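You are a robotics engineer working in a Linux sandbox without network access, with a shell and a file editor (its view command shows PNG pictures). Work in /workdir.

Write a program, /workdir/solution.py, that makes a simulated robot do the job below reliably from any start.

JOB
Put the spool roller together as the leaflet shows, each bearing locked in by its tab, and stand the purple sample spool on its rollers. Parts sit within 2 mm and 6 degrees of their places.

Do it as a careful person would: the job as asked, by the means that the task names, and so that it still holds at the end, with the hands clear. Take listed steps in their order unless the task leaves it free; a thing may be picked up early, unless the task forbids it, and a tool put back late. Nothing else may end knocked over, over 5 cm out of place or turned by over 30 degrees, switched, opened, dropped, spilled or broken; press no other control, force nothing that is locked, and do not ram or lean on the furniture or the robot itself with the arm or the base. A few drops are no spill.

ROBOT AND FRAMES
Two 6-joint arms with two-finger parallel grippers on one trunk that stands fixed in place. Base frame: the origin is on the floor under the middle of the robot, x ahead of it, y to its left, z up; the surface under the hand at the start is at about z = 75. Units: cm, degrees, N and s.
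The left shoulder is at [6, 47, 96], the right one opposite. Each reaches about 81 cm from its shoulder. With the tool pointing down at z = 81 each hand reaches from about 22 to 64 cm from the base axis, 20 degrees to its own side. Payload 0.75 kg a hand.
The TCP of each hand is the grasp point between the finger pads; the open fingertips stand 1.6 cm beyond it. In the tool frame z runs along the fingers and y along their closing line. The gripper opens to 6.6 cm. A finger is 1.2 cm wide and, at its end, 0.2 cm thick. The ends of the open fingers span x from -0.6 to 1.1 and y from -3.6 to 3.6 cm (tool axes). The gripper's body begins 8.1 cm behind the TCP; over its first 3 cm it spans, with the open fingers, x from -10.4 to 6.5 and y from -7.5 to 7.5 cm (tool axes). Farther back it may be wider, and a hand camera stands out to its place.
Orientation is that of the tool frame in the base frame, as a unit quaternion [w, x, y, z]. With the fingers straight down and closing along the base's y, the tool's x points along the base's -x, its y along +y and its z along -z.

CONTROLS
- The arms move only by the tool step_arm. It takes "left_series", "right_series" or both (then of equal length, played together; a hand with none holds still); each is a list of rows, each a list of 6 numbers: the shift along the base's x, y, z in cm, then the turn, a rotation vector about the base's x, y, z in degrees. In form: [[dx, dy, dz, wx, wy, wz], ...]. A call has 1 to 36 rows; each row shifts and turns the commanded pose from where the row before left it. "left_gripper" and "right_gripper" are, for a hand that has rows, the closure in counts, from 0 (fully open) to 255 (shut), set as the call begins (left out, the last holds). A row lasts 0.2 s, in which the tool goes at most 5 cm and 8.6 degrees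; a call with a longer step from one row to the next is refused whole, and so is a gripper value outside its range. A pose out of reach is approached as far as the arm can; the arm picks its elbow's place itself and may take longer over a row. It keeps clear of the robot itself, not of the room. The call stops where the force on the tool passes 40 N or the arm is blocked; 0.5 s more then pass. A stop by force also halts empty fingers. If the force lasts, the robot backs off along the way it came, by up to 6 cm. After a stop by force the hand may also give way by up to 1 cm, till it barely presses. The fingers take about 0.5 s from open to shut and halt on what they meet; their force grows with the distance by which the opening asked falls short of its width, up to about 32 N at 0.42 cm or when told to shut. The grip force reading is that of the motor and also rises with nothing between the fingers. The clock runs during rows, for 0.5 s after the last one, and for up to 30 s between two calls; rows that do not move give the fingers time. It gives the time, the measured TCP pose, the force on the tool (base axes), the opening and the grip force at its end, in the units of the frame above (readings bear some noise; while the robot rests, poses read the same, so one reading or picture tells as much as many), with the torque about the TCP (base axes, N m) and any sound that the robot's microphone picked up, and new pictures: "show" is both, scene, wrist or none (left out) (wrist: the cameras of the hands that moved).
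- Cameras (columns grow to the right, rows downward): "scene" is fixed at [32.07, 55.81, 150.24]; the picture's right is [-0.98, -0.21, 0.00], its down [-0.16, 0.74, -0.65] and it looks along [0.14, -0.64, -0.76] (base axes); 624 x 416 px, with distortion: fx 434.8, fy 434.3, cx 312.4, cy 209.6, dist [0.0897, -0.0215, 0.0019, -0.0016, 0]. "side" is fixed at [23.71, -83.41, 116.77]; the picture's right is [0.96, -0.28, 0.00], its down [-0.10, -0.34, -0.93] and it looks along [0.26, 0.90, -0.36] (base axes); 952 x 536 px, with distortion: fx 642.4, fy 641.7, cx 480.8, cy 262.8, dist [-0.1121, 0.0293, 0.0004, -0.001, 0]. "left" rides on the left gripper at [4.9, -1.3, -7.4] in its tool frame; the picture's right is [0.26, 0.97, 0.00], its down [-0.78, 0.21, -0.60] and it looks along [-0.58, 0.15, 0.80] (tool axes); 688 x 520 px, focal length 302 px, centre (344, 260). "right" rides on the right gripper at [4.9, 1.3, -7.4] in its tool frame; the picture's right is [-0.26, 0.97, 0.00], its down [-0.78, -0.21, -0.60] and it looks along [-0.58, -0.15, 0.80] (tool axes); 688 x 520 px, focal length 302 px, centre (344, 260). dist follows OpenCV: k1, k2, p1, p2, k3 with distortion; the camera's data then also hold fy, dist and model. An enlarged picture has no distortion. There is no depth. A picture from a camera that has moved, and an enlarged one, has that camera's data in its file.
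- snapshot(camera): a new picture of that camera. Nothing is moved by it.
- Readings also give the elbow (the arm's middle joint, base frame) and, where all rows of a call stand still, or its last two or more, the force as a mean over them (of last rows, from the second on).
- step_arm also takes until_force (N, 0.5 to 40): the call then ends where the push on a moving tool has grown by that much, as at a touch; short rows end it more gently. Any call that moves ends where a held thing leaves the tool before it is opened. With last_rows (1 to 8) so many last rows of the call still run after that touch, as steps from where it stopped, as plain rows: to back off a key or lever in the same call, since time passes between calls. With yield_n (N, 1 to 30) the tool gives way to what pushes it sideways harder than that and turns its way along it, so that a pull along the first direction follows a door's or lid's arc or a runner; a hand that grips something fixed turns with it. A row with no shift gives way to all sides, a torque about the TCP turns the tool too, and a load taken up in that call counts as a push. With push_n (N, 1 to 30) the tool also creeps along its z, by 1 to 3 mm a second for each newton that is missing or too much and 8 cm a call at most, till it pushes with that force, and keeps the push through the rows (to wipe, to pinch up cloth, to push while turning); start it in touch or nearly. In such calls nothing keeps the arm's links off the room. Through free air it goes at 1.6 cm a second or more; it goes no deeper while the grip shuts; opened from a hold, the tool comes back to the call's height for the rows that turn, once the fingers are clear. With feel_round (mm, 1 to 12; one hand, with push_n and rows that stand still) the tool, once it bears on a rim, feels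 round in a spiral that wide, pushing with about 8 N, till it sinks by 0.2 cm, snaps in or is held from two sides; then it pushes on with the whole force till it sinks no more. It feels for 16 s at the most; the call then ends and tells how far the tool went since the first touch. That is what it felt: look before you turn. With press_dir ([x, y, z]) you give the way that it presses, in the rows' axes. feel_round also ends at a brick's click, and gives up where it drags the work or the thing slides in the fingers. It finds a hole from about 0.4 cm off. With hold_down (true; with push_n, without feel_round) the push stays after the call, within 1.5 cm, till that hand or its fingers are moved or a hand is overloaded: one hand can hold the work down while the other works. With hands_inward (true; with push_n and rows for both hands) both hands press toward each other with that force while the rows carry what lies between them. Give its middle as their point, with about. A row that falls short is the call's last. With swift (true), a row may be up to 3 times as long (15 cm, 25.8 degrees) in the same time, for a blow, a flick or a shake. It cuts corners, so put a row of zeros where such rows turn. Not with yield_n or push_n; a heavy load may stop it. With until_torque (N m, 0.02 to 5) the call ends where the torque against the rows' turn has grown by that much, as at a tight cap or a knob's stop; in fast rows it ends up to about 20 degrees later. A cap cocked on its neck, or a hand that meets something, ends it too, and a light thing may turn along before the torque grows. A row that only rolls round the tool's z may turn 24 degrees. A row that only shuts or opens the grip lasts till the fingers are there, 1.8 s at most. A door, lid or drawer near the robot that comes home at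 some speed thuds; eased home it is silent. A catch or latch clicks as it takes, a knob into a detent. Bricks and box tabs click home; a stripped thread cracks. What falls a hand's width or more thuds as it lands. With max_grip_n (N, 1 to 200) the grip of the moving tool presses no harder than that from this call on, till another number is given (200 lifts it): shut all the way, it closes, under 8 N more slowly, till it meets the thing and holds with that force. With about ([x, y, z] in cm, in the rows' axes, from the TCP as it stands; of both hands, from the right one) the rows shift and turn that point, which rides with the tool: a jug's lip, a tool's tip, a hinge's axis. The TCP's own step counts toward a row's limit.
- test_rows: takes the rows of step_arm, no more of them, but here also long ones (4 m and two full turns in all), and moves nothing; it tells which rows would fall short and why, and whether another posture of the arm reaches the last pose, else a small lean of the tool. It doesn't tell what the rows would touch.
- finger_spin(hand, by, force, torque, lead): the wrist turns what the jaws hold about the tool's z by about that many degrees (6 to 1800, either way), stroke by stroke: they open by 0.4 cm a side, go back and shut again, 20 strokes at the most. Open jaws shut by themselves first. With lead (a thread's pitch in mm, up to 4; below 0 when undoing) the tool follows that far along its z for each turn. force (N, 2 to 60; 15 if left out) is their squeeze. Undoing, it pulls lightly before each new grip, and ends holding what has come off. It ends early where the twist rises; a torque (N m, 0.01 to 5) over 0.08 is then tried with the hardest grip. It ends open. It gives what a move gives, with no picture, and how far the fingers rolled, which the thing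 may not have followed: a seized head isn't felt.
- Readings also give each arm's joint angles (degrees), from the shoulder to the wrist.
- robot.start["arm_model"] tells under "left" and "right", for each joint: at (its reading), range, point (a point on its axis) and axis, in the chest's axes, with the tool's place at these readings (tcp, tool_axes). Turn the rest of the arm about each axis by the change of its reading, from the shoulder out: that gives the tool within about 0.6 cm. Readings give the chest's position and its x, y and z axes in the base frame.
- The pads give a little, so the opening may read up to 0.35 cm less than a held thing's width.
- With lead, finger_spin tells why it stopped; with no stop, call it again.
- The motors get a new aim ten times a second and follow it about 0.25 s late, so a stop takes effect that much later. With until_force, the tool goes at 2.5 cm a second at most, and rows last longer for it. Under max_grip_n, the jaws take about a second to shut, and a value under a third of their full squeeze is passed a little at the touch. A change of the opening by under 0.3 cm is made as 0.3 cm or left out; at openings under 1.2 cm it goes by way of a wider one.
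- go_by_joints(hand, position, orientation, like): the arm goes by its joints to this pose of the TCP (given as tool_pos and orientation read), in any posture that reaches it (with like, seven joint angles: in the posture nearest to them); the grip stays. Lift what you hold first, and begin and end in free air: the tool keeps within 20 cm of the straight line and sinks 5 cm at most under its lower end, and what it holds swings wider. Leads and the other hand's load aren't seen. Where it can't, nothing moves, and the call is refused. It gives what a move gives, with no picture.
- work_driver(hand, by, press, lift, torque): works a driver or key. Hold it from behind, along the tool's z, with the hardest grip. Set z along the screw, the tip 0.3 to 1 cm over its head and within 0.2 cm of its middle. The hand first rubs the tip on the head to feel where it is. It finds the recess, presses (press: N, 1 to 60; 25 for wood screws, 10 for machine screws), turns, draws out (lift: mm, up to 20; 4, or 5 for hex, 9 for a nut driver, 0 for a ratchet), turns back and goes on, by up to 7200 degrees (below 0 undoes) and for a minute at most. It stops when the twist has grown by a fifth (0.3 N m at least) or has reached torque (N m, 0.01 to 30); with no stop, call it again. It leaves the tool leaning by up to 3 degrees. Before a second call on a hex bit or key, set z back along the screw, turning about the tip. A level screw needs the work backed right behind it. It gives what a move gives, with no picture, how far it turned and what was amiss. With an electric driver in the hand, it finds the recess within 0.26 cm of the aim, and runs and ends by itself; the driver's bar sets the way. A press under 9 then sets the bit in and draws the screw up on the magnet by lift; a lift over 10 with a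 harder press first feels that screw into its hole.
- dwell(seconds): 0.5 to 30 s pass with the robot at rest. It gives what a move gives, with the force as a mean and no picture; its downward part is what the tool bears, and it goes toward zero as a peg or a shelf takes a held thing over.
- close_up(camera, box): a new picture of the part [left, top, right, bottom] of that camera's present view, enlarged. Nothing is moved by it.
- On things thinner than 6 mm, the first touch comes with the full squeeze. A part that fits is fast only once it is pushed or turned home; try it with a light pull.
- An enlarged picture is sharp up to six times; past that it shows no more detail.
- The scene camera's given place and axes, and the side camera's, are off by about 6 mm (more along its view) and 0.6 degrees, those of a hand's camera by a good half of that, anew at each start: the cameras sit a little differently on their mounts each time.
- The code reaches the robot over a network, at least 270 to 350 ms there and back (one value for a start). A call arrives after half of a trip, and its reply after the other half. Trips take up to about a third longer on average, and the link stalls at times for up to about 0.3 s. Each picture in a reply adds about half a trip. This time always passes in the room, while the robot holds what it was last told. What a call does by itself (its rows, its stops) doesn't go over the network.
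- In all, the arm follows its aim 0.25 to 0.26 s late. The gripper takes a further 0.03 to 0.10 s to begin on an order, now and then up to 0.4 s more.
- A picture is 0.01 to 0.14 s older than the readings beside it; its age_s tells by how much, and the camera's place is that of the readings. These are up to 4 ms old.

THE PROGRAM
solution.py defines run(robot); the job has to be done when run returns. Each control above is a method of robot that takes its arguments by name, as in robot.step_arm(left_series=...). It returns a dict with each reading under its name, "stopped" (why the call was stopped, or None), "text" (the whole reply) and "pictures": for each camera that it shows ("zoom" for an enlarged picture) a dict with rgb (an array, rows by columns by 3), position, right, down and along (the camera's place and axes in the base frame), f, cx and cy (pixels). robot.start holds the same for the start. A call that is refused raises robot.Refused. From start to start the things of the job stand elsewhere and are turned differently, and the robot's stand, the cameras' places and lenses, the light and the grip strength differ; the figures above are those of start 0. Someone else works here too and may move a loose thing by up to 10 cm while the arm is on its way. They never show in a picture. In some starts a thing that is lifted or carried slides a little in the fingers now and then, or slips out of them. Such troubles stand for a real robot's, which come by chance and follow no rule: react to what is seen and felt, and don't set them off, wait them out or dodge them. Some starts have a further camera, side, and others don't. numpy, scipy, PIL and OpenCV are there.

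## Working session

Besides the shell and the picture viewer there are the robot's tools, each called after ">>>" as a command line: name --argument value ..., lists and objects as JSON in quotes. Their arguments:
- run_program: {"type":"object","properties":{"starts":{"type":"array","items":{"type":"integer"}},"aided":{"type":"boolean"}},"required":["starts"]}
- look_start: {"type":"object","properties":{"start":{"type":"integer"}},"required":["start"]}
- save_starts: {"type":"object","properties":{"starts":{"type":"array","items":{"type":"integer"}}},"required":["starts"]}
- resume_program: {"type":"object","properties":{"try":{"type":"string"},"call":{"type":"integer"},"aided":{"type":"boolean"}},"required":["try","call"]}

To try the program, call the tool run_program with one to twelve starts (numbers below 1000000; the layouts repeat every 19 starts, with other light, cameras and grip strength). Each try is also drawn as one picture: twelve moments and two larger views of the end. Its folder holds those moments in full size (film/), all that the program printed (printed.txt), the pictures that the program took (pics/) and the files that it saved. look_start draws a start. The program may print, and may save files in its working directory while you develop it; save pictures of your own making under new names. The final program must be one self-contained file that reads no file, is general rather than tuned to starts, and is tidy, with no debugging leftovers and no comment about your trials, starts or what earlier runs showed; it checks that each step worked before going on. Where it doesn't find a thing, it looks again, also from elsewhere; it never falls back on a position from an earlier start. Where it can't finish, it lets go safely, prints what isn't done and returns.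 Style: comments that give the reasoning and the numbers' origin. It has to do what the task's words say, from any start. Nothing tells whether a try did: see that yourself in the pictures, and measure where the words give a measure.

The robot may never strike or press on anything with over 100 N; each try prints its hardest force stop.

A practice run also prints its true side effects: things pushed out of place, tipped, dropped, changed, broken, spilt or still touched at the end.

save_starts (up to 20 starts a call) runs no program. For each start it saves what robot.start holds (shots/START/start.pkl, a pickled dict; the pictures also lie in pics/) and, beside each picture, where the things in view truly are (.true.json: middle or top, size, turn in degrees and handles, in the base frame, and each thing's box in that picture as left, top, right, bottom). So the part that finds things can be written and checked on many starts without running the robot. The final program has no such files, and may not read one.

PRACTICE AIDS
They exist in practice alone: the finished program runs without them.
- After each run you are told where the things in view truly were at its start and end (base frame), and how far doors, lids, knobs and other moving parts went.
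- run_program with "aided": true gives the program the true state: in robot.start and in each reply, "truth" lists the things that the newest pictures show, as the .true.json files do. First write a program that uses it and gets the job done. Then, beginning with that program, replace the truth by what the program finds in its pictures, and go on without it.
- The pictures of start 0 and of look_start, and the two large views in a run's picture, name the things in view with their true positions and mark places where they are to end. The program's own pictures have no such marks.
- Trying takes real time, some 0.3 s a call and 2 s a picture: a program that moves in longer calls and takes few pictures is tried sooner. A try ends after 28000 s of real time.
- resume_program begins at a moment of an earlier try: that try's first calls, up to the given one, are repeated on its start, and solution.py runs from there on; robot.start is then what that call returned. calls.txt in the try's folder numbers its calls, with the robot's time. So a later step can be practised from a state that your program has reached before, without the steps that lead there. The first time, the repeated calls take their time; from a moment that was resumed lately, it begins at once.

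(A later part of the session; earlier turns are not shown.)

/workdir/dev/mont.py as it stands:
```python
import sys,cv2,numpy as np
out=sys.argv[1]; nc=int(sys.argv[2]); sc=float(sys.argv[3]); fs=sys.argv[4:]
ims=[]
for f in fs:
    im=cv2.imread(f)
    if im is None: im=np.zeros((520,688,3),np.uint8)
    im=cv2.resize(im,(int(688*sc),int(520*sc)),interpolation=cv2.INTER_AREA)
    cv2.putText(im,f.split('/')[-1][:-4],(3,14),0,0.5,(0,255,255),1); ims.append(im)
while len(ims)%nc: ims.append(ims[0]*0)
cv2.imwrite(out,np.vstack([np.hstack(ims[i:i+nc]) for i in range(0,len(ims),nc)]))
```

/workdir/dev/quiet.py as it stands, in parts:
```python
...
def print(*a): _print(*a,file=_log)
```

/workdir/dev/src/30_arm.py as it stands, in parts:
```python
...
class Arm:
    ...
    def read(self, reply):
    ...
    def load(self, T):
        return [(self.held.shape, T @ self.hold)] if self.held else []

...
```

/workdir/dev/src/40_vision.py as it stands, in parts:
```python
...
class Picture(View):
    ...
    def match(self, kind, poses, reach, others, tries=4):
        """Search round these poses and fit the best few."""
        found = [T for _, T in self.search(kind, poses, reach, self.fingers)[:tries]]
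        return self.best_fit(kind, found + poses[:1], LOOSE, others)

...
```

```bash
cd /workdir/runs; ls 020_start9 | grep -v "^p[0-9]\|^cp_"; cat > /workdir/dev/sm.py <<'EOF'
import sys,re,glob
for d in sorted(sum((glob.glob('/workdir/runs/'+a+'*') for a in sys.argv[1:]),[])):
    out=[];pk=0;t0=None
    for l in open(d+'/log.txt'):
        if l.startswith('== CP'):
            w=l.split(); nm=w[4][:2] if w[3]=='build_in' else w[3][:4]
            out.append(('/%d'%pk if pk else '')+' %s@%s'%(nm,w[2])); pk=0
        elif l.startswith('Trying'): out.append(' [!'+l[14:].strip().replace('the ','')+']')
        elif l.startswith(' put_down'): out.append(' pd')
        elif 'FIND AGAIN' in l: out.append(' FA')
        elif 'STOPPED' in l: out.append(' STOP')
        elif l.startswith('END'): out.append('\n   '+l.strip())
        elif re.match(r'\S*(Error|Failed|Stopped|Refused)',l): out.append('\n   '+l.strip())
        elif l.startswith('     glide'): pk+=1
    print(d.split('/')[-1],''.join(out))
EOF
python3 /workdir/dev/sm.py 020
```

```text
calls.txt
film
film.png
log.txt
pics
printed.txt
solution.py
020_start0  plac@211 pd plac@234 fr@234/15 fr@286/4 ro@325/5 ro@352/5 be@383/2 be@410/2 push@436 be@496 FA [!bearing does not sit right]/2 be@542/2 be@567/2 push@595 ta@678 pd/16 ta@762 FA FA FA FA FA FA [!tab does not come to lie handily] ta@820 FA FA FA [!fingers shut to wrong width for tab] ta@860 FA [!no grasp suits tab] ta@874 [!no grasp suits tab] ta@874 [!no grasp suits tab] ta@874 [!no grasp suits tab]
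   <run_path>.Failed: no grasp suits the tab
   END t 1734 cpu 159 calls 875 pics 340 built 10
020_start1  plac@147 pd plac@175 fr@175/3 fr@199/4 ro@229/5 ro@255/5 be@295/2 be@319/2 push@345 be@425/2 be@457 [!bearing does not sit right]/2 be@484/2 push@512 ta@567/3 ta@591/5 ta@621/20 ta@690 pd FA FA FA [!tab is no longer there] ta@739 FA FA FA [!tab is no longer there] ta@762 FA FA FA [!tab is no longer there] ta@785 FA FA FA [!tab is no longer there] ta@808 FA FA FA [!tab is no longer there] ta@831 FA FA FA [!tab is no longer there]
   <run_path>.Failed: the tab is no longer there
   END t 1760 cpu 114 calls 855 pics 297 built 12
020_start10  plac@142 [!base is no longer there] plac@151 FA pd plac@181 fr@181/14 fr@237/3 ro@265/5 ro@298/5 be@330 FA [!bearing does not sit right]/2 be@361 STOP [!stopped in row 4 (right hand): force on tool passed its limit at 40 N (readings are from after stop); commanded pose is now measured one] pd/1 be@399/2 be@424/2 push@450 FA [!a bearing is not to be found] be@588/2 push@614 [!a bearing does not go home] push@701 [!a bearing does not go home] push@787 [!a bearing does not go home] push@871 [!a bearing does not go home] push@955 [!a bearing does not go home] push@1036 [!a bearing does not go home]
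   <run_path>.Failed: a bearing does not go home
   END t 2028 cpu 135 calls 1123 pics 347 built 7
020_start11  plac@107 pd plac@136 fr@136/5 fr@171/3 ro@202/5 ro@231/5 be@264 FA [!a bearing is not to be found] be@371 FA [!a bearing is not to be found] be@472/2 be@498 FA [!a bearing is not to be found] be@605 FA [!a bearing is not to be found] be@734 pd FA [!a bearing is not to be found] be@860/2 push@891 be@949 FA [!a bearing is not to be found] be@1078
   IndexError: list index out of range
   END t 2089 cpu 231 calls 1080 pics 581 built 7
020_start8  plac@169 pd plac@196 fr@196/3 fr@221/5 ro@254/5 ro@281/5 be@314/2 be@343/2 push@370 be@425/2 be@451 FA/2 push@509 ta@564/3 ta@593 [!tab does not sit right]/3 ta@622/15 ta@675 [!tab does not go down]/5 ta@716/3 ta@730 [!no grasp suits tab] ta@731 [!no grasp suits tab] ta@732 [!no grasp suits tab] ta@733 [!no grasp suits tab] ta@733 [!no grasp suits tab] ta@733 [!no grasp suits tab]
   <run_path>.Failed: no grasp suits the tab
   END t 1418 cpu 99 calls 734 pics 252 built 12
020_start9  plac@93 fr@93/3 fr@119/4 ro@147/5 ro@175/5 be@204/2 be@232/2 push@260 be@337/2 be@364/2 push@392 ta@447/4 ta@474/5 ta@505/3 ta@534/3 gu@560/6 sp@590/4 None@622
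   END t 1218 cpu 80 calls 624 pics 183 built 15
```

View /workdir/runs/020_start9/film.png

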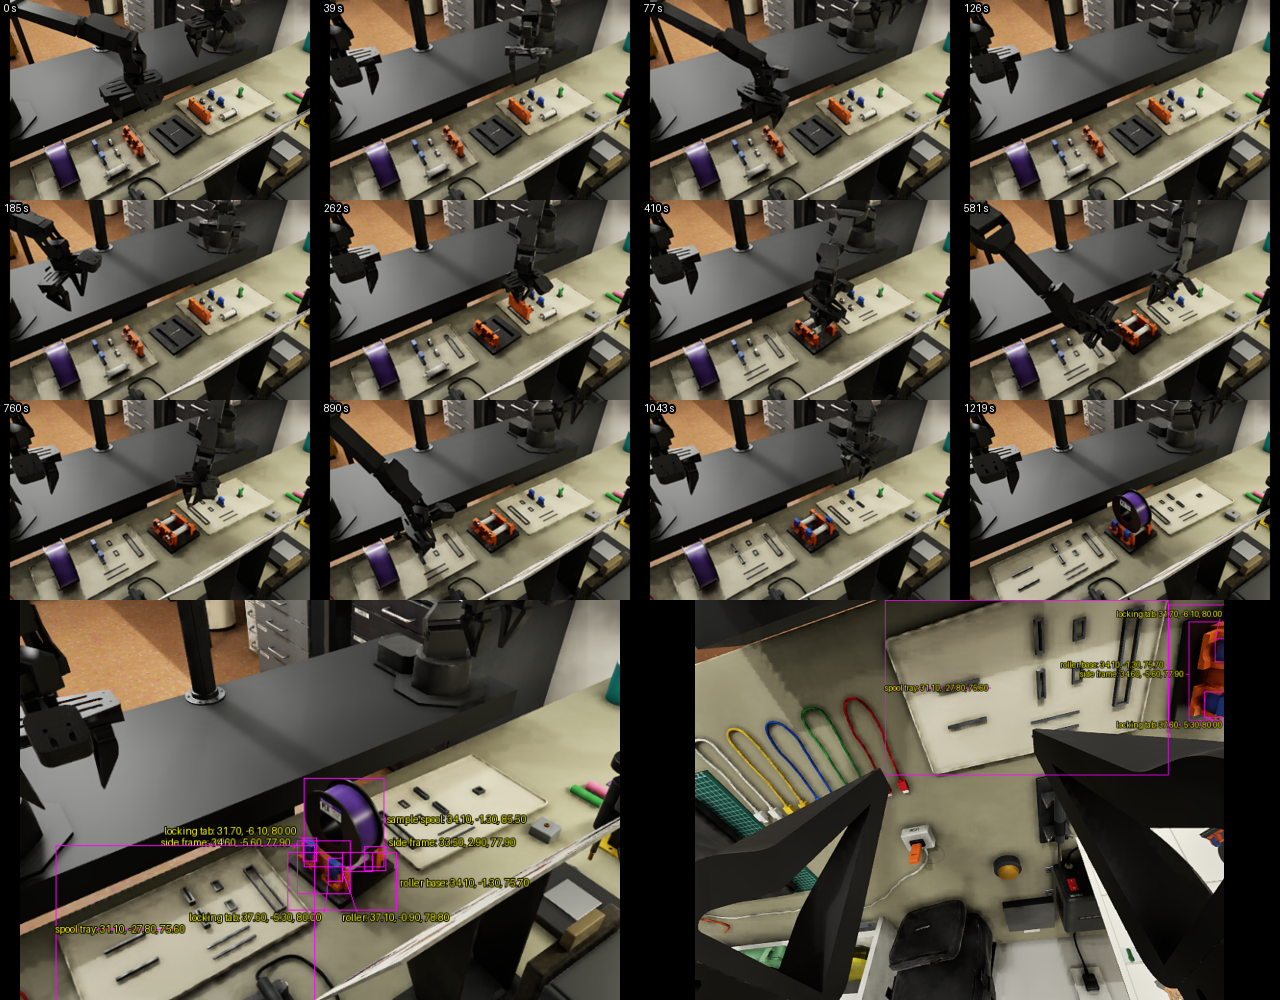

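```bash
cd /workdir/runs; sh_() { awk -v a="== CP $2 " -v b="== CP $3 " 'index($0,b)==1{exit} index($0,a)==1{f=1} f' $1/log.txt | sed 's/  */ /g; s/\[ /[/g' | cut -c1-175; }; declare -f sh_ > /workdir/dev/fn.sh; sh_ 020_start9 260 337 | grep -v assembly; sh_ 020_start9 534 622 | grep -v "assembly"
```

```text
== CP 260 push_home bearing t 537 cpu 49 pics 99
 bearing left 1.54 sh 0.81 vw 0.89 col 1.00 p063_bear
 bearing right 1.42 sh 0.86 vw 0.91 col 1.00 p065_bear
 push 1.74 0.3 [array([-0.08, 1.54, 0.22]), array([-0.02, 1.72, -0.02])] [array([-1.8, 3.1, 0.8]), array([-1.9, -2.9, 0.7])]
 push 1.44 0.3 [array([-0.13, 1.43, -0.11]), array([-0.01, 1.42, 0.04])] [array([-3.2, 2. , 1.1]), array([-1.8, -3.6, 2.7])]
 push 1.14 0.3 [array([0.06, 1.06, -0.03]), array([-0.02, 1.19, 0.05])] [array([-2.6, 3.1, 1.9]), array([-1.7, -2.2, 2. ])]
 push 0.84 0.3 [array([-0.02, 0.75, -0.01]), array([0.03, 0.84, 0.05])] [array([-1. , 2.3, -0.6]), array([-1.4, -2. , 1.7])]
 push 0.54 0.3 [array([-0.09, 0.46, -0.03]), array([-0.01, 0.59, -0.06])] [array([-3.3, 3.5, 1.6]), array([-2.8, -3.2, 1.5])]
 push 0.24 0.3 [array([0.27, 0.45, -0.11]), array([-0.15, 0.55, -0.11])] [array([-2.1, 6.1, 2. ]), array([-1.9, -5.7, 0.8])]
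 push -0.10 1 [array([0.34, 0.26, -0.05]), array([-0.3 , 0.46, -0.09])] [array([-3.5, 7.8, 1.9]), array([-0.2, -6.7, 1.5])]
 push -0.10 2.5 [array([0.33, 0.19, 0.01]), array([-0.2 , 0.48, 0.15])] [array([2.4, 6.6, -2.8]), array([4. , -3. , -2.1])]
 push -0.10 4 [array([-0.06, 0.25, 0.09]), array([-0.08, 0.38, 0.19])] [array([4.2, 5.6, -3.8]), array([4.3, -6.9, 3.3])]
 push -0.10 5 [array([-0.1, 0.2, 0.1]), array([-0.07, 0.37, 0.17])] [array([-1.5, 15.2, 4. ]), array([0.9, -12.2, 3.9])]
 bearing left 0.42 sh 0.94 vw 0.70 col 1.00 p067_bear
 bearing right 0.66 sh 0.92 vw 0.74 col 1.00 p069_bear
 push 0.86 0.3 [array([0. , 0.78, 0.08]), array([0.05, 0.86, 0.07])] [array([-3.2, 1.9, 1.4]), array([-1.9, -2.2, 1. ])]
 push 0.56 0.3 [array([-0.12, 0.42, -0.11]), array([-0.07, 0.6 , -0.06])] [array([-2.9, 2.7, 1.9]), array([-1.6, -1.1, 2. ])]
 push 0.26 0.3 [array([0.02, 0.24, 0.04]), array([-0.05, 0.41, 0.01])] [array([-1.9, 3.1, 0.7]), array([-1.1, -3.2, 0.3])]
 push -0.10 1 [array([0.07, 0.14, -0.16]), array([-0.3 , 0.32, 0.03])] [array([-2.5, 5.9, 1.5]), array([-0.8, -7.5, 1.9])]
 push -0.10 2.5 [array([0. , 0.11, -0.13]), array([-0.3 , 0.33, 0.01])] [array([-0.1, 7. , -3.5]), array([5.7, -2.6, 0. ])]
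 push -0.10 4 [array([0.05, -0.01, -0. ]), array([-0.06, 0.4 , 0.03])] [array([0. , 8.1, -2.5]), array([6.2, -5. , -3.1])]
 push -0.10 8 [array([0.04, -0.09, 0.06]), array([0.04, 0.45, 0.03])] [array([0.4, 14.6, -2.7]), array([6.4, -13.8, 1. ])]
 bearing left 0.13 sh 0.92 vw 0.58 col 1.00 p071_bear
 bearing right 0.38 sh 0.93 vw 0.72 col 1.00 p073_bear
 push 0.58 0.3 [array([0. , 0.65, 0.02]), array([0.05, 0.52, 0.03])] [array([-1.8, 1.7, 0.3]), array([-1.5, -2.1, 2.2])]
 push 0.28 0.3 [array([0.1 , 0.28, 0.04]), array([0.02, 0.23, -0.04])] [array([-2.9, 3.1, 1.1]), array([-1.4, -1.9, 1.8])]
 push -0.10 1 [array([0.01, 0.16, -0.18]), array([-0.09, 0.15, -0.06])] [array([-3.4, 5.9, 2.4]), array([-1.7, -6. , 1.5])]
 push -0.10 2.5 [array([0.05, 0.12, -0.16]), array([0.02, 0.14, -0.11])] [array([0.4, 7.6, -2.8]), array([-0.5, -8.5, -0.3])]
 push -0.10 4 [array([0.02, 0.14, -0.13]), array([-0.04, 0.12, 0. ])] [array([0.9, 8.4, -4.2]), array([1.5, -8.4, -2.7])]
 push -0.10 11 [array([-0.04, 0.11, -0.09]), array([0.08, 0.14, 0.03])] [array([0.4, 18.7, -4.2]), array([3.9, -20.8, -1.1])]
 bearing left 0.13 sh 0.89 vw 0.58 col 1.00 p075_bear
 bearing right 0.16 sh 0.93 vw 0.58 col 1.00 p077_bear
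== CP 534 build_in tab t 1037 cpu 73 pics 162
 look tab True [27.72 23.38 77.19] [-0.05 0.03 0.03 1.34 1.84 0.18] sh 0.99 vw 0.76 col 0.83 p120_look_tab
 take 537 left tab cost 1.5 w 2.20 gap 3.10 lean 0 [27.72 23.38 77.19]
 last look 0.97 p121_lastlook
 took gap 2.09 miss [0. -0.03 0.01 0.01 0. 0. ]
 hold 548 True [-0.07 0.1 -0.02 -1.68 -0.88 -0.14] raw [-0.06 0.1 -0.03 -1.69 -0.88 -0.14] lean 0 sh 0.88 vw 0.67 col 0.86 p122_hold
 peck 549
 glide 551 [0.03 0.2 2.11 0.12 0.06 -0.11] F [-0.9 1.5 0.6]
 glide 552 [0.02 0.04 2. -0.04 0.07 -0.04] F [-0.3 1.5 9.7]
 press 553 [-0.08 0.35 1.34 0.61 0.39 -0.13] F [2. -0.5 0.8]
 seat 553
 glide 554 [-0.06 0.22 -0.14 -0.3 0.04 -0.14] F [0.2 -0.9 4.9]
 inspect ok [-0.03 0.05 -0.15 -0.46 0.5 0.12] sh 0.95 vw 0.62 col 0.95 p125_insp
== CP 560 build_in guide t 1082 cpu 75 pics 169
 look guide True [33.42 33.42 77.69] [-0.41 0.21 0.02 0.11 2.85 0.37] sh 0.93 vw 0.83 col 0.95 p126_look_guide
 take 563 left guide cost 1.4 w 1.00 gap 1.90 lean 2 [33.42 33.42 77.69]
 last look 0.90 p127_lastlook
 took gap 0.97 miss [0. -0.02 -0.07 0.13 0. 0. ]
 hold 573 True [-0.08 -0.07 -0.04 1.19 -0.81 0.32] raw [-0.07 -0.07 -0.07 1.19 -0.82 0.32] lean 1 sh 0.89 vw 0.85 col 0.98 p128_hold
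 peck 574
 glide 576 [0.18 -0.16 1.16 -0.71 0.01 -0.05] F [0.3 -1.2 1.9]
 glide 578 [0.06 -0.27 1.43 -1.12 -0.06 -0.05] F [0.7 -0.9 1. ]
 glide 580 [-0.07 0.31 1.11 -0.16 -0.07 0.1 ] F [-0.6 0.7 0.4]
 glide 582 [-0.02 -0.04 1.23 -0.65 -0.23 -0.06] F [0.5 -1.7 1.7]
 glide 583 [0.02 -0.09 0.58 -0.48 -0.06 -0.07] F [-0.1 0.1 1.9]
 seat 583
 glide 584 [0.02 -0.13 0.01 -0.32 -0.06 -0.08] F [-2.4 5.3 1.1]
 inspect ok [-0.01 -0.06 0.1 -0.6 0.39 -0.16] sh 0.94 vw 0.79 col 1.00 p131_insp
== CP 590 build_in spool t 1141 cpu 77 pics 176
 look spool True [31.35 -36.47 81.98] [-0.37 -0.21 0. 0.1 -0. 1.51] sh 0.96 vw 0.86 col 0.62 p132_look_spool
 take 594 right spool cost 1.3 w 5.00 gap 6.60 lean 0 [31.35 -36.47 81.98]
 last look 0.61 p133_lastlook
 took gap 4.99 miss [-0.07 0. -0.15 0. 0.22 0. ]
 hold 607 True [-0.06 0. 0.02 0.09 -0.63 -0.55] raw [-0.08 -0. 0.09 0.09 -0.81 -0.55] lean 1 sh 0.95 vw 0.84 col 0.55 p134_hold
 peck 609
 glide 611 [-0.11 0.15 0.7 0.01 0.09 0.48] F [1.8 3.4 -2.5]
 glide 613 [-0.03 -0.08 0.44 0.02 0.2 0.23] F [2.2 2.7 -3.6]
 glide 614 [0.25 -0.01 -0.07 0.33 -0.5 -0.02] F [2.6 4.4 6.1]
 seat 614
 glide 615 [0.23 -0.03 -0.06 0.11 -0.15 -0.12] F [-3.8 -6.2 -2.7]
 inspect ok [-0. -0.02 -0.19 0.14 0. 0.03] sh 0.96 vw 0.92 col 0.45 p137_insp
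```

```bash
cd /workdir/runs; . ../dev/fn.sh; sh_ 020_start11 264 371 | head -12; echo; sh_ 020_start10 142 151;  sh_ 020_start10 330 399 | grep -v "assembly\|scan"; sh_ 020_start1 457 484 | tail -3;  sh_ 020_start0 496 542 | grep -v "assembly\|scan" | tail -5
```

```text
== CP 264 build_in bearing t 525 cpu 43 pics 98
 look bearing False [42.17 -13.9 76.5 ] [0. 0. 0. 0. 0. 0.] sh 0.94 vw 0.31 col 0.00 p062_look_bearing
 FIND AGAIN bearing [42.17 -13.9 76.5 ]
 recognise right bearing no [44.3 0.13 76.1 ] sh 0.00 vw 0.00 col 0.00 p063_rec_bearing_n
 recognise right bearing no [44.85 -1.06 76.64] sh 0.56 vw 0.37 col 0.04 p064_rec_bearing_n
 recognise right bearing no [37.68 -0.96 76.06] sh 0.35 vw 0.10 col 0.00 p065_rec_bearing_n
 recognise right bearing no [42.98 -0.54 76.28] sh 1.00 vw 0.00 col 0.04 p066_rec_bearing_n
 recognise right bearing no [43.34 -2.39 75.69] sh 0.99 vw 0.01 col 0.04 p067_rec_bearing_n
 scan right [42.17 -13.9 76. ] t 538 cpu 47 ['bearing']
 recognise right bearing no [47.19 -14.07 76.64] sh 0.85 vw 0.29 col 0.50 p068_rec_bearing_n
 recognise right bearing no [47.22 -14.16 76.26] sh 0.94 vw 0.09 col 0.00 p069_rec_bearing_n
 scan right [42.17 -13.9 76. ] t 551 cpu 48 ['bearing']

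== CP 142 place_base t 272 cpu 41 pics 93
 look base True [53.03 -8.35 75.66] [0.1 0.03 0.01 0.05 -0.03 0.01] sh 1.00 vw 0.79 col 0.98 p053_look_base
 take 147 right base cost 3.9 w 6.06 gap 6.60 lean 15 [53.03 -8.35 75.66]
 last look 0.53 p054_lastlook
Trying again: the base is no longer there
 recover 150 [(6.59, array([-0.12, -0.01, -2.38, 0.16, 0.06, 0.09]))]
== CP 330 build_in bearing t 670 cpu 55 pics 135
 look bearing True [46.35 -30.08 76.49] [-0.22 -0.08 0.01 -1.63 0.02 1.07] sh 0.84 vw 0.87 col 0.97 p087_look_bearing
 take 334 right bearing cost 4.4 w 2.20 gap 3.10 lean 25 [46.35 -30.08 76.49]
 last look 0.89 p088_lastlook
 took gap 2.06 miss [0. 0.02 0.1 0.01 0. 0. ]
 hold 348 True [0.03 0.01 0.03 -0.01 0.47 0.08] raw [0.02 0. 0.05 0. 0.48 0.08] lean 25 sh 0.85 vw 0.88 col 1.00 p089_hold
 cradle 349
 glide 351 [0.09 0.01 0.19 0.17 -0.1 0.47] F [-3.9 -2.8 1.5]
 seat 351
 glide 352 [-0.01 -0.02 -0.09 -0.32 0.2 0.33] F [0.6 0.4 4.6]
 FIND AGAIN bearing [40.65 -12.56 78.83]
 recognise right bearing YES [40.22 -18.56 75.13] sh 0.92 vw 1.00 col 1.00 p092_rec_bearing_y
 inspect FAIL [0.46 6. -3.7 -2.35 -126.63 -126.81] sh 0.92 vw 1.00 col 1.00 p093_insp
Trying again: the bearing does not sit right
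 recover 361 [(6.55, array([3.73, -13.15, -21.7 , -38.41, 8.22, -124.44]))]
== CP 361 build_in bearing t 738 cpu 59 pics 144
 look bearing True [41.12 -30.06 76.49] [-0.41 -0.07 0.01 0.05 -0. 1.44] sh 0.83 vw 0.87 col 1.00 p094_look_bearing
 take 365 right bearing cost 4.4 w 2.20 gap 3.10 lean 24 [41.12 -30.06 76.49]
 last look 1.00 p095_lastlook
 took gap 2.06 miss [0. 0.17 -0.1 0.39 -0. -0. ]
 hold 378 True [0. 0.01 0.05 -0.02 0.02 -0.08] raw [-0.03 0. 0.11 -0.03 0.03 -0.07] lean 25 sh 0.85 vw 0.88 col 1.00 p096_hold
 cradle 379
 glide 384 [-0.12 -0.12 1.55 -0.71 0.44 0.24] F [-14.6 -14.5 29.9]
 seat 384
 STOPPED 385 stopped in row 4 (right hand): the force on the tool passed its limit at 40 N (the readings are from after the stop); the commanded pose is now the measured one
Trying again: stopped in row 4 (right hand): the force on the tool passed its limit at 40 N (the readings are from after the stop); the commanded pose is now the measured one
 recover 386 [(2.06, array([13.49, -0.2 , -10.47, 76.79, 0.02, 162.4 ]))]
 put_down 387 bearing [46.1 -27.1 76.5]
 hold 390 True [-0.02 -0. 0.03 -0.12 0.33 -0.25] raw [-0.04 -0.01 0.09 -0.12 0.34 -0.25] lean 25 sh 0.84 vw 0.89 col 1.00 p098_hold
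 look bearing True [43.07 -39.07 76.48] [-0.17 -0.03 0.1 0.59 0.5 -0.1 ] sh 0.86 vw 0.96 col 1.00 p099_look_bearing
 inspect FAIL [0. 0.29 -0.01 -1.08 0.01 -7.48] sh 0.84 vw 1.00 col 1.00 p114_insp
Trying again: the bearing does not sit right
 recover 483 [(6.57, array([7.82, -6. , -12.82, -73.03, 1.18, -154.73]))]
 recognise right bearing no [38.74 -7.41 76.1 ] sh 0.76 vw 0.02 col 0.75 p158_rec_bearing_n
 recognise right bearing YES [47.32 -10.82 75.83] sh 0.83 vw 0.68 col 0.98 p159_rec_bearing_y
 inspect FAIL [-0.76 2.68 -2.96 0.59 0.39 -177.45] sh 0.83 vw 0.68 col 0.98 p160_insp
Trying again: the bearing does not sit right
 recover 542 [(6.55, array([-3.64, -14.04, -17.91, -39.86, 7. , -127.31]))]
```

```bash
cd /workdir/runs; python3 ../dev/mont.py /tmp/m.png 3 0.66 020_start11/p062* 020_start11/p068* 020_start10/p054* 020_start10/p091* 020_start10/p097* 020_start1/p114* 020_start0/p15[456]*; ls 020_start0/p15[2-6]*; . ../dev/fn.sh;  sh_ 020_start0 496 542 | grep -v "scan" | head -14
```

```text
020_start0/p152_rec_bearing_n.jpg
020_start0/p153_rec_bearing_n.jpg
020_start0/p154_rec_bearing_n.jpg
020_start0/p155_rec_bearing_n.jpg
020_start0/p156_rec_bearing_n.jpg
== CP 496 build_in bearing t 979 cpu 97 pics 206
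 look bearing True [46.58 -24.35 76.49] [0.01 0.02 0.03 0.09 -0.01 -0.01] sh 0.81 vw 0.91 col 1.00 p147_look_bearing
 take 500 right bearing cost 4.7 w 2.20 gap 3.10 lean 25 [46.58 -24.35 76.49]
 last look 1.00 p148_lastlook
 took gap 2.06 miss [0. 0.03 -0.01 -0.32 0. -0. ]
 hold 512 True [0.04 -0.05 0.05 0.25 1.05 0.41] raw [0. -0.07 0.12 0.26 1.07 0.41] lean 24 sh 0.80 vw 0.86 col 1.00 p149_hold
 assembly 513 right True [-0.06 -0.05 -0.02 0.43 -0.15 -0.14] z 75.00 whole 0.93 sh 0.95 vw 0.70 col 0.83 p150_asm
 cradle 513
 glide 516 [-0.05 0.22 0.23 0.07 -0.09 -0.02] F [-3.4 -4.3 0.7]
 seat 516
 glide 517 [-0.07 0.14 -0.09 -0.01 -0.01 -0.03] F [-4.2 -2.6 3. ]
 assembly 522 right True [0.05 -0. -0. -0.1 0.01 0.06] z 74.99 whole 0.87 sh 0.96 vw 0.77 col 0.88 p151_asm
 FIND AGAIN bearing [46.57 -8.14 78.79]
 recognise right bearing no [44.67 -6.95 76.26] sh 0.82 vw 0.01 col 0.94 p152_rec_bearing_n
```

View /tmp/m.png

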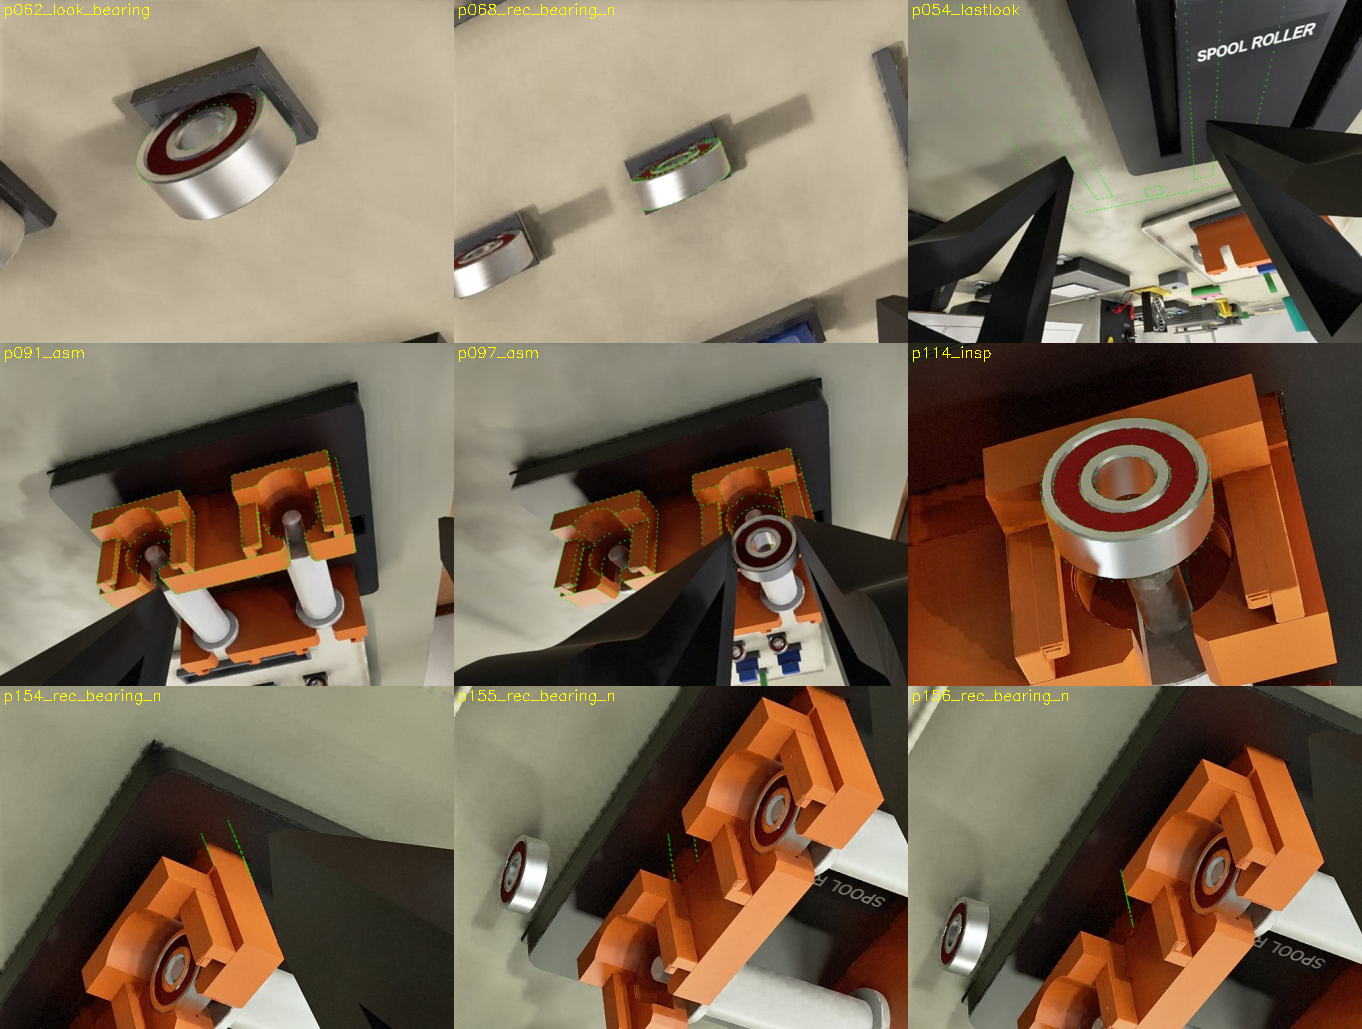

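```bash
cd /workdir/runs; python3 - <<'EOF'
import glob,re
for d in sorted(glob.glob('020_*')):
    L=open(d+'/log.txt').read().split('== CP')
    for s in L:
        if 'build_in bearing' in s.split('\n')[0] and 'inspect' in s:
            ls=s.split('\n'); i=max(k for k,l in enumerate(ls) if l.startswith('  seat'))
            g=[l for l in ls[i:] if 'glide' in l or 'press' in l][-1]
            a=[l for l in ls[i:] if 'assembly' in l][0]
            ins=[l for l in ls if 'inspect' in l][-1]
            f=lambda x: re.sub(r' +',' ',x).replace('[ ','[')
            print(d[9:],a.split()[2][0],f(g)[7:],'| asm',f(a).split('[')[1][:16],'|',f(ins).split('sh')[0][9:])
EOF
grep "bearing YES" 020_start11/log.txt | head -5 | cut -c1-120; python3 - <<'EOF'
import pickle,numpy as np
np.set_printoptions(precision=2,suppress=True)
d=pickle.load(open('/workdir/runs/020_start11/cp_264.pkl','rb'))
for k,T,s in d['things']:
    if k in('bearing','tab'): print(k,T[:3,3],T[:3,1])
print([t[:3,3] for t in d['trays']])
EOF
```

```text
0 r 404 [-0.01 0.07 -0.05 0.02 0.25 -0.08] F [-2.6 -2.7 1.6] | asm 0.05 0.05 0. 0.0 | ok [-0.03 0.17 -0.09 0.34 0. -0.23] 
0 l 430 [0.05 0.03 -0.1 -0.2 0.04 0.49] F [0.3 -2.2 1.9] | asm 0.01 -0.05 0. -0 | ok [-0.01 0.02 -0.05 -0.21 -0. 0.26] 
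0 r 517 [-0.07 0.14 -0.09 -0.01 -0.01 -0.03] F [-4.2 -2.6 3. ] | asm 0.05 -0. -0. -0. | FAIL [-0.76 2.68 -2.96 0.59 0.39 -177.45] 
0 r 561 [-0.05 -0.04 -0.05 -0.24 0.19 0.19] F [-4. -3.9 2.3] | asm 0. -0. -0. 0.1 0 | ok [-0. 0.03 -0.04 -0.17 -0. 0.64] 
0 l 589 [0.23 0.15 0.11 -0.14 -0.29 0.25] F [-0.5 0.8 3.1] | asm 0.02 -0.04 0.03  | ok [0. 0.19 -0.04 -0.13 -0. 0.38] 
1 l 313 [0.1 -0.17 -0.03 -0.42 -0.22 0.29] F [0. 0.7 5. ] | asm -0.24 -0.07 0.01 | ok [-0.01 -0.09 -0.07 2.27 -0. -0.1 ] 
1 r 339 [-0.13 0.05 -0.13 -0.27 -0.15 -0.32] F [-0.4 0.8 1.6] | asm 0.02 -0.01 -0. - | ok [-0.01 0.07 -0.07 0.02 -0. 0.39] 
1 l 451 [0.06 -0.11 -0.05 -0.23 -0.39 -0.18] F [-1.5 1.6 2.9] | asm 0.44 -0.11 0. -0 | ok [-0. 0.07 -0.05 -0.35 -0. 0.64] 
1 r 477 [-0.01 -0.17 -0.08 -0.45 0.03 0.28] F [-1.7 -2.7 2.8] | asm 0.32 0.1 0. 0.01 | FAIL [0. 0.29 -0.01 -1.08 0.01 -7.48] 
1 r 506 [-0.09 -0.04 -0.04 0.2 0.03 -0.14] F [-3.5 -4.3 0.9] | asm 0.05 0.06 0.02 0 | ok [0.03 0.02 -0.01 -0.08 0. -0.08] 
10 r 352 [-0.01 -0.02 -0.09 -0.32 0.2 0.33] F [0.6 0.4 4.6] | asm 0.3 0.1 0.01 0.1 | FAIL [0.46 6. -3.7 -2.35 -126.63 -126.81] 
10 r 418 [-0.11 0.06 -0.07 -0.06 -0.01 -0.48] F [-1.2 -1.7 8.4] | asm -0.02 0.05 -0.01 | ok [0.02 -0.02 -0. -0.22 0. -0.4 ] 
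10 l 444 [0.06 0.04 0.04 -0.05 -0.12 0.14] F [1.1 -0.4 1.5] | asm -0.01 0.04 0. -0 | ok [-0.02 0.08 -0.02 -0.57 0. -0.5 ] 
10 r 608 [-0.25 -0.06 0.11 -0.53 0.3 -0.32] F [-3.2 -1.9 5.5] | asm 0.06 0.05 0. -0. | ok [0.02 -0.02 0.06 -0.18 -0. -0.51] 
11 r 492 [0.08 -0.05 -0.04 -0.17 -0.15 -0.13] F [-4.1 -4.5 2.9] | asm -0.01 0.02 0.01  | ok [-0.01 0.01 -0.12 0.1 0. -0.45] 
11 l 885 [0. 0.16 -0.09 -0.06 -0.06 -0.01] F [-3.4 4.2 3.3] | asm -0.04 -0.02 -0.  | ok [-0.01 0.23 -0.02 0.51 -0.01 3.49] 
8 l 337 [0.02 -0.03 -0.09 -0.28 -0.09 0. ] F [0.5 0.8 4.5] | asm -0.01 -0.01 -0.0 | ok [0.02 -0.07 -0.03 -0.23 -0. 0.17] 
8 r 364 [0.09 -0.07 -0.06 -0.16 0.1 0.06] F [-2.7 -2.8 3.1] | asm 0.04 0.04 0.02 - | ok [0. -0. -0.07 -0.07 0. -0.01] 
8 l 445 [0.1 0.03 -0.07 -0.01 -0.16 0.06] F [0.2 -0.8 3.7] | asm 0.03 -0. 0. 0.01 | ok [0.02 0.05 -0.03 -0.21 0. -0.13] 
8 r 503 [-0.04 -0.1 -0.09 -0.23 0.01 0.09] F [-3. -1.6 2.7] | asm 0.08 0.01 0.03 0 | ok [-0.01 0. -0.05 -0.37 -0. 0.91] 
9 l 226 [0.06 -0.08 -0.08 -0.19 -0.17 -0.04] F [0.7 1.7 2.7] | asm 0.05 -0.03 0. -0 | ok [-0. 0.04 -0.03 -0.57 0. -0.53] 
9 r 254 [-0.19 0.05 0.04 -0.28 0.02 -0.3 ] F [-2.3 -3.5 5.3] | asm 0.01 -0. -0.01 0 | ok [-0.01 -0.09 -0.01 -0.17 0. -0.67] 
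9 r 358 [-0.19 0.11 -0.06 -0.19 0.08 -0.41] F [0.7 -1.9 6.8] | asm -0.33 -0.01 -0.0 | ok [-0. 0.05 0.02 -0.17 -0. 0.19] 
9 l 386 [0.2 -0.09 0.13 -0.49 -0.11 0.23] F [-1.5 1.5 7.8] | asm -0.01 -0.02 0.03 | ok [-0.01 -0.07 -0.02 2.06 -0. -0.11] 
  recognise right bearing YES [ 42.22 -13.93  76.6 ] sh 0.80 vw 0.57 col 0.92 p012_rec_bearing_y
  recognise right bearing YES [ 42.2  -13.96  76.6 ] sh 0.83 vw 0.62 col 0.92 p029_rec_bearing_y
  recognise right bearing YES [ 42.19 -13.96  76.62] sh 0.87 vw 0.64 col 0.96 p030_rec_bearing_y
  recognise right bearing YES [ 47.32 -13.81  76.35] sh 0.82 vw 0.61 col 0.96 p033_rec_bearing_y
  recognise right bearing YES [ 42.23 -14.16  76.58] sh 0.87 vw 0.66 col 0.70 p117_rec_bearing_y
tab [ 46.39 -24.16  75.54] [ 0.14 -0.13  0.98]
tab [ 47.24 -19.03  75.24] [-0.    1.   -0.07]
bearing [ 42.24 -13.9   76.5 ] [ 0.   -1.   -0.01]
tab [45.42 29.73 75.39] [-0.    1.   -0.03]
tab [39.91 29.74 75.38] [-0.   -1.    0.01]
bearing [ 42.17 -13.9   76.5 ] [ 0.01  1.   -0.02]
bearing [ 42.22 -13.92  76.5 ] [ 0.01 -1.   -0.01]
bearing [ 47.06 -14.05  76.5 ] [-0.    1.    0.02]
[array([45.42, 18.94, 75.4 ]), array([46.95, -8.05, 75.4 ])]
```

```bash
cd /workdir/dev; ls; wc -l src/*
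```

```text
a1.py
a2.py
a3.py
base.py
base_fit.pkl
bearing_fit.pkl
build.sh
cal.pkl
cmp.py
dbg.py
dev.py
e1.py
e10.py
e11.py
e12.py
e13.py
e14.py
e2.py
e3.py
e4.py
e5.py
e6.py
e7.py
e8.py
e9.py
ed.py
fn.sh
frame_fit.pkl
full.py
geo.py
guide_fit.pkl
lib.py
m_fing.py
m_frame.py
m_rest.py
mont.py
off.py
olddev.py
quiet.py
roller_fit.pkl
shape.py
sm.py
spool_fit.pkl
src
src_bak1
t1.py
t10.py
t2.py
t3.py
t4.py
t5.py
t6.py
t7.py
t8.py
t9.py
tab_fit.pkl
truth.pkl
x.py
  108 src/10_geo.py
  361 src/20_shapes.py
  215 src/30_arm.py
  213 src/40_vision.py
  101 src/50_kinds.py
   59 src/60_calib.py
  286 src/70_cell.py
  120 src/80_plan.py
  109 src/85_hands.py
  263 src/90_job.py
 1835 total
```

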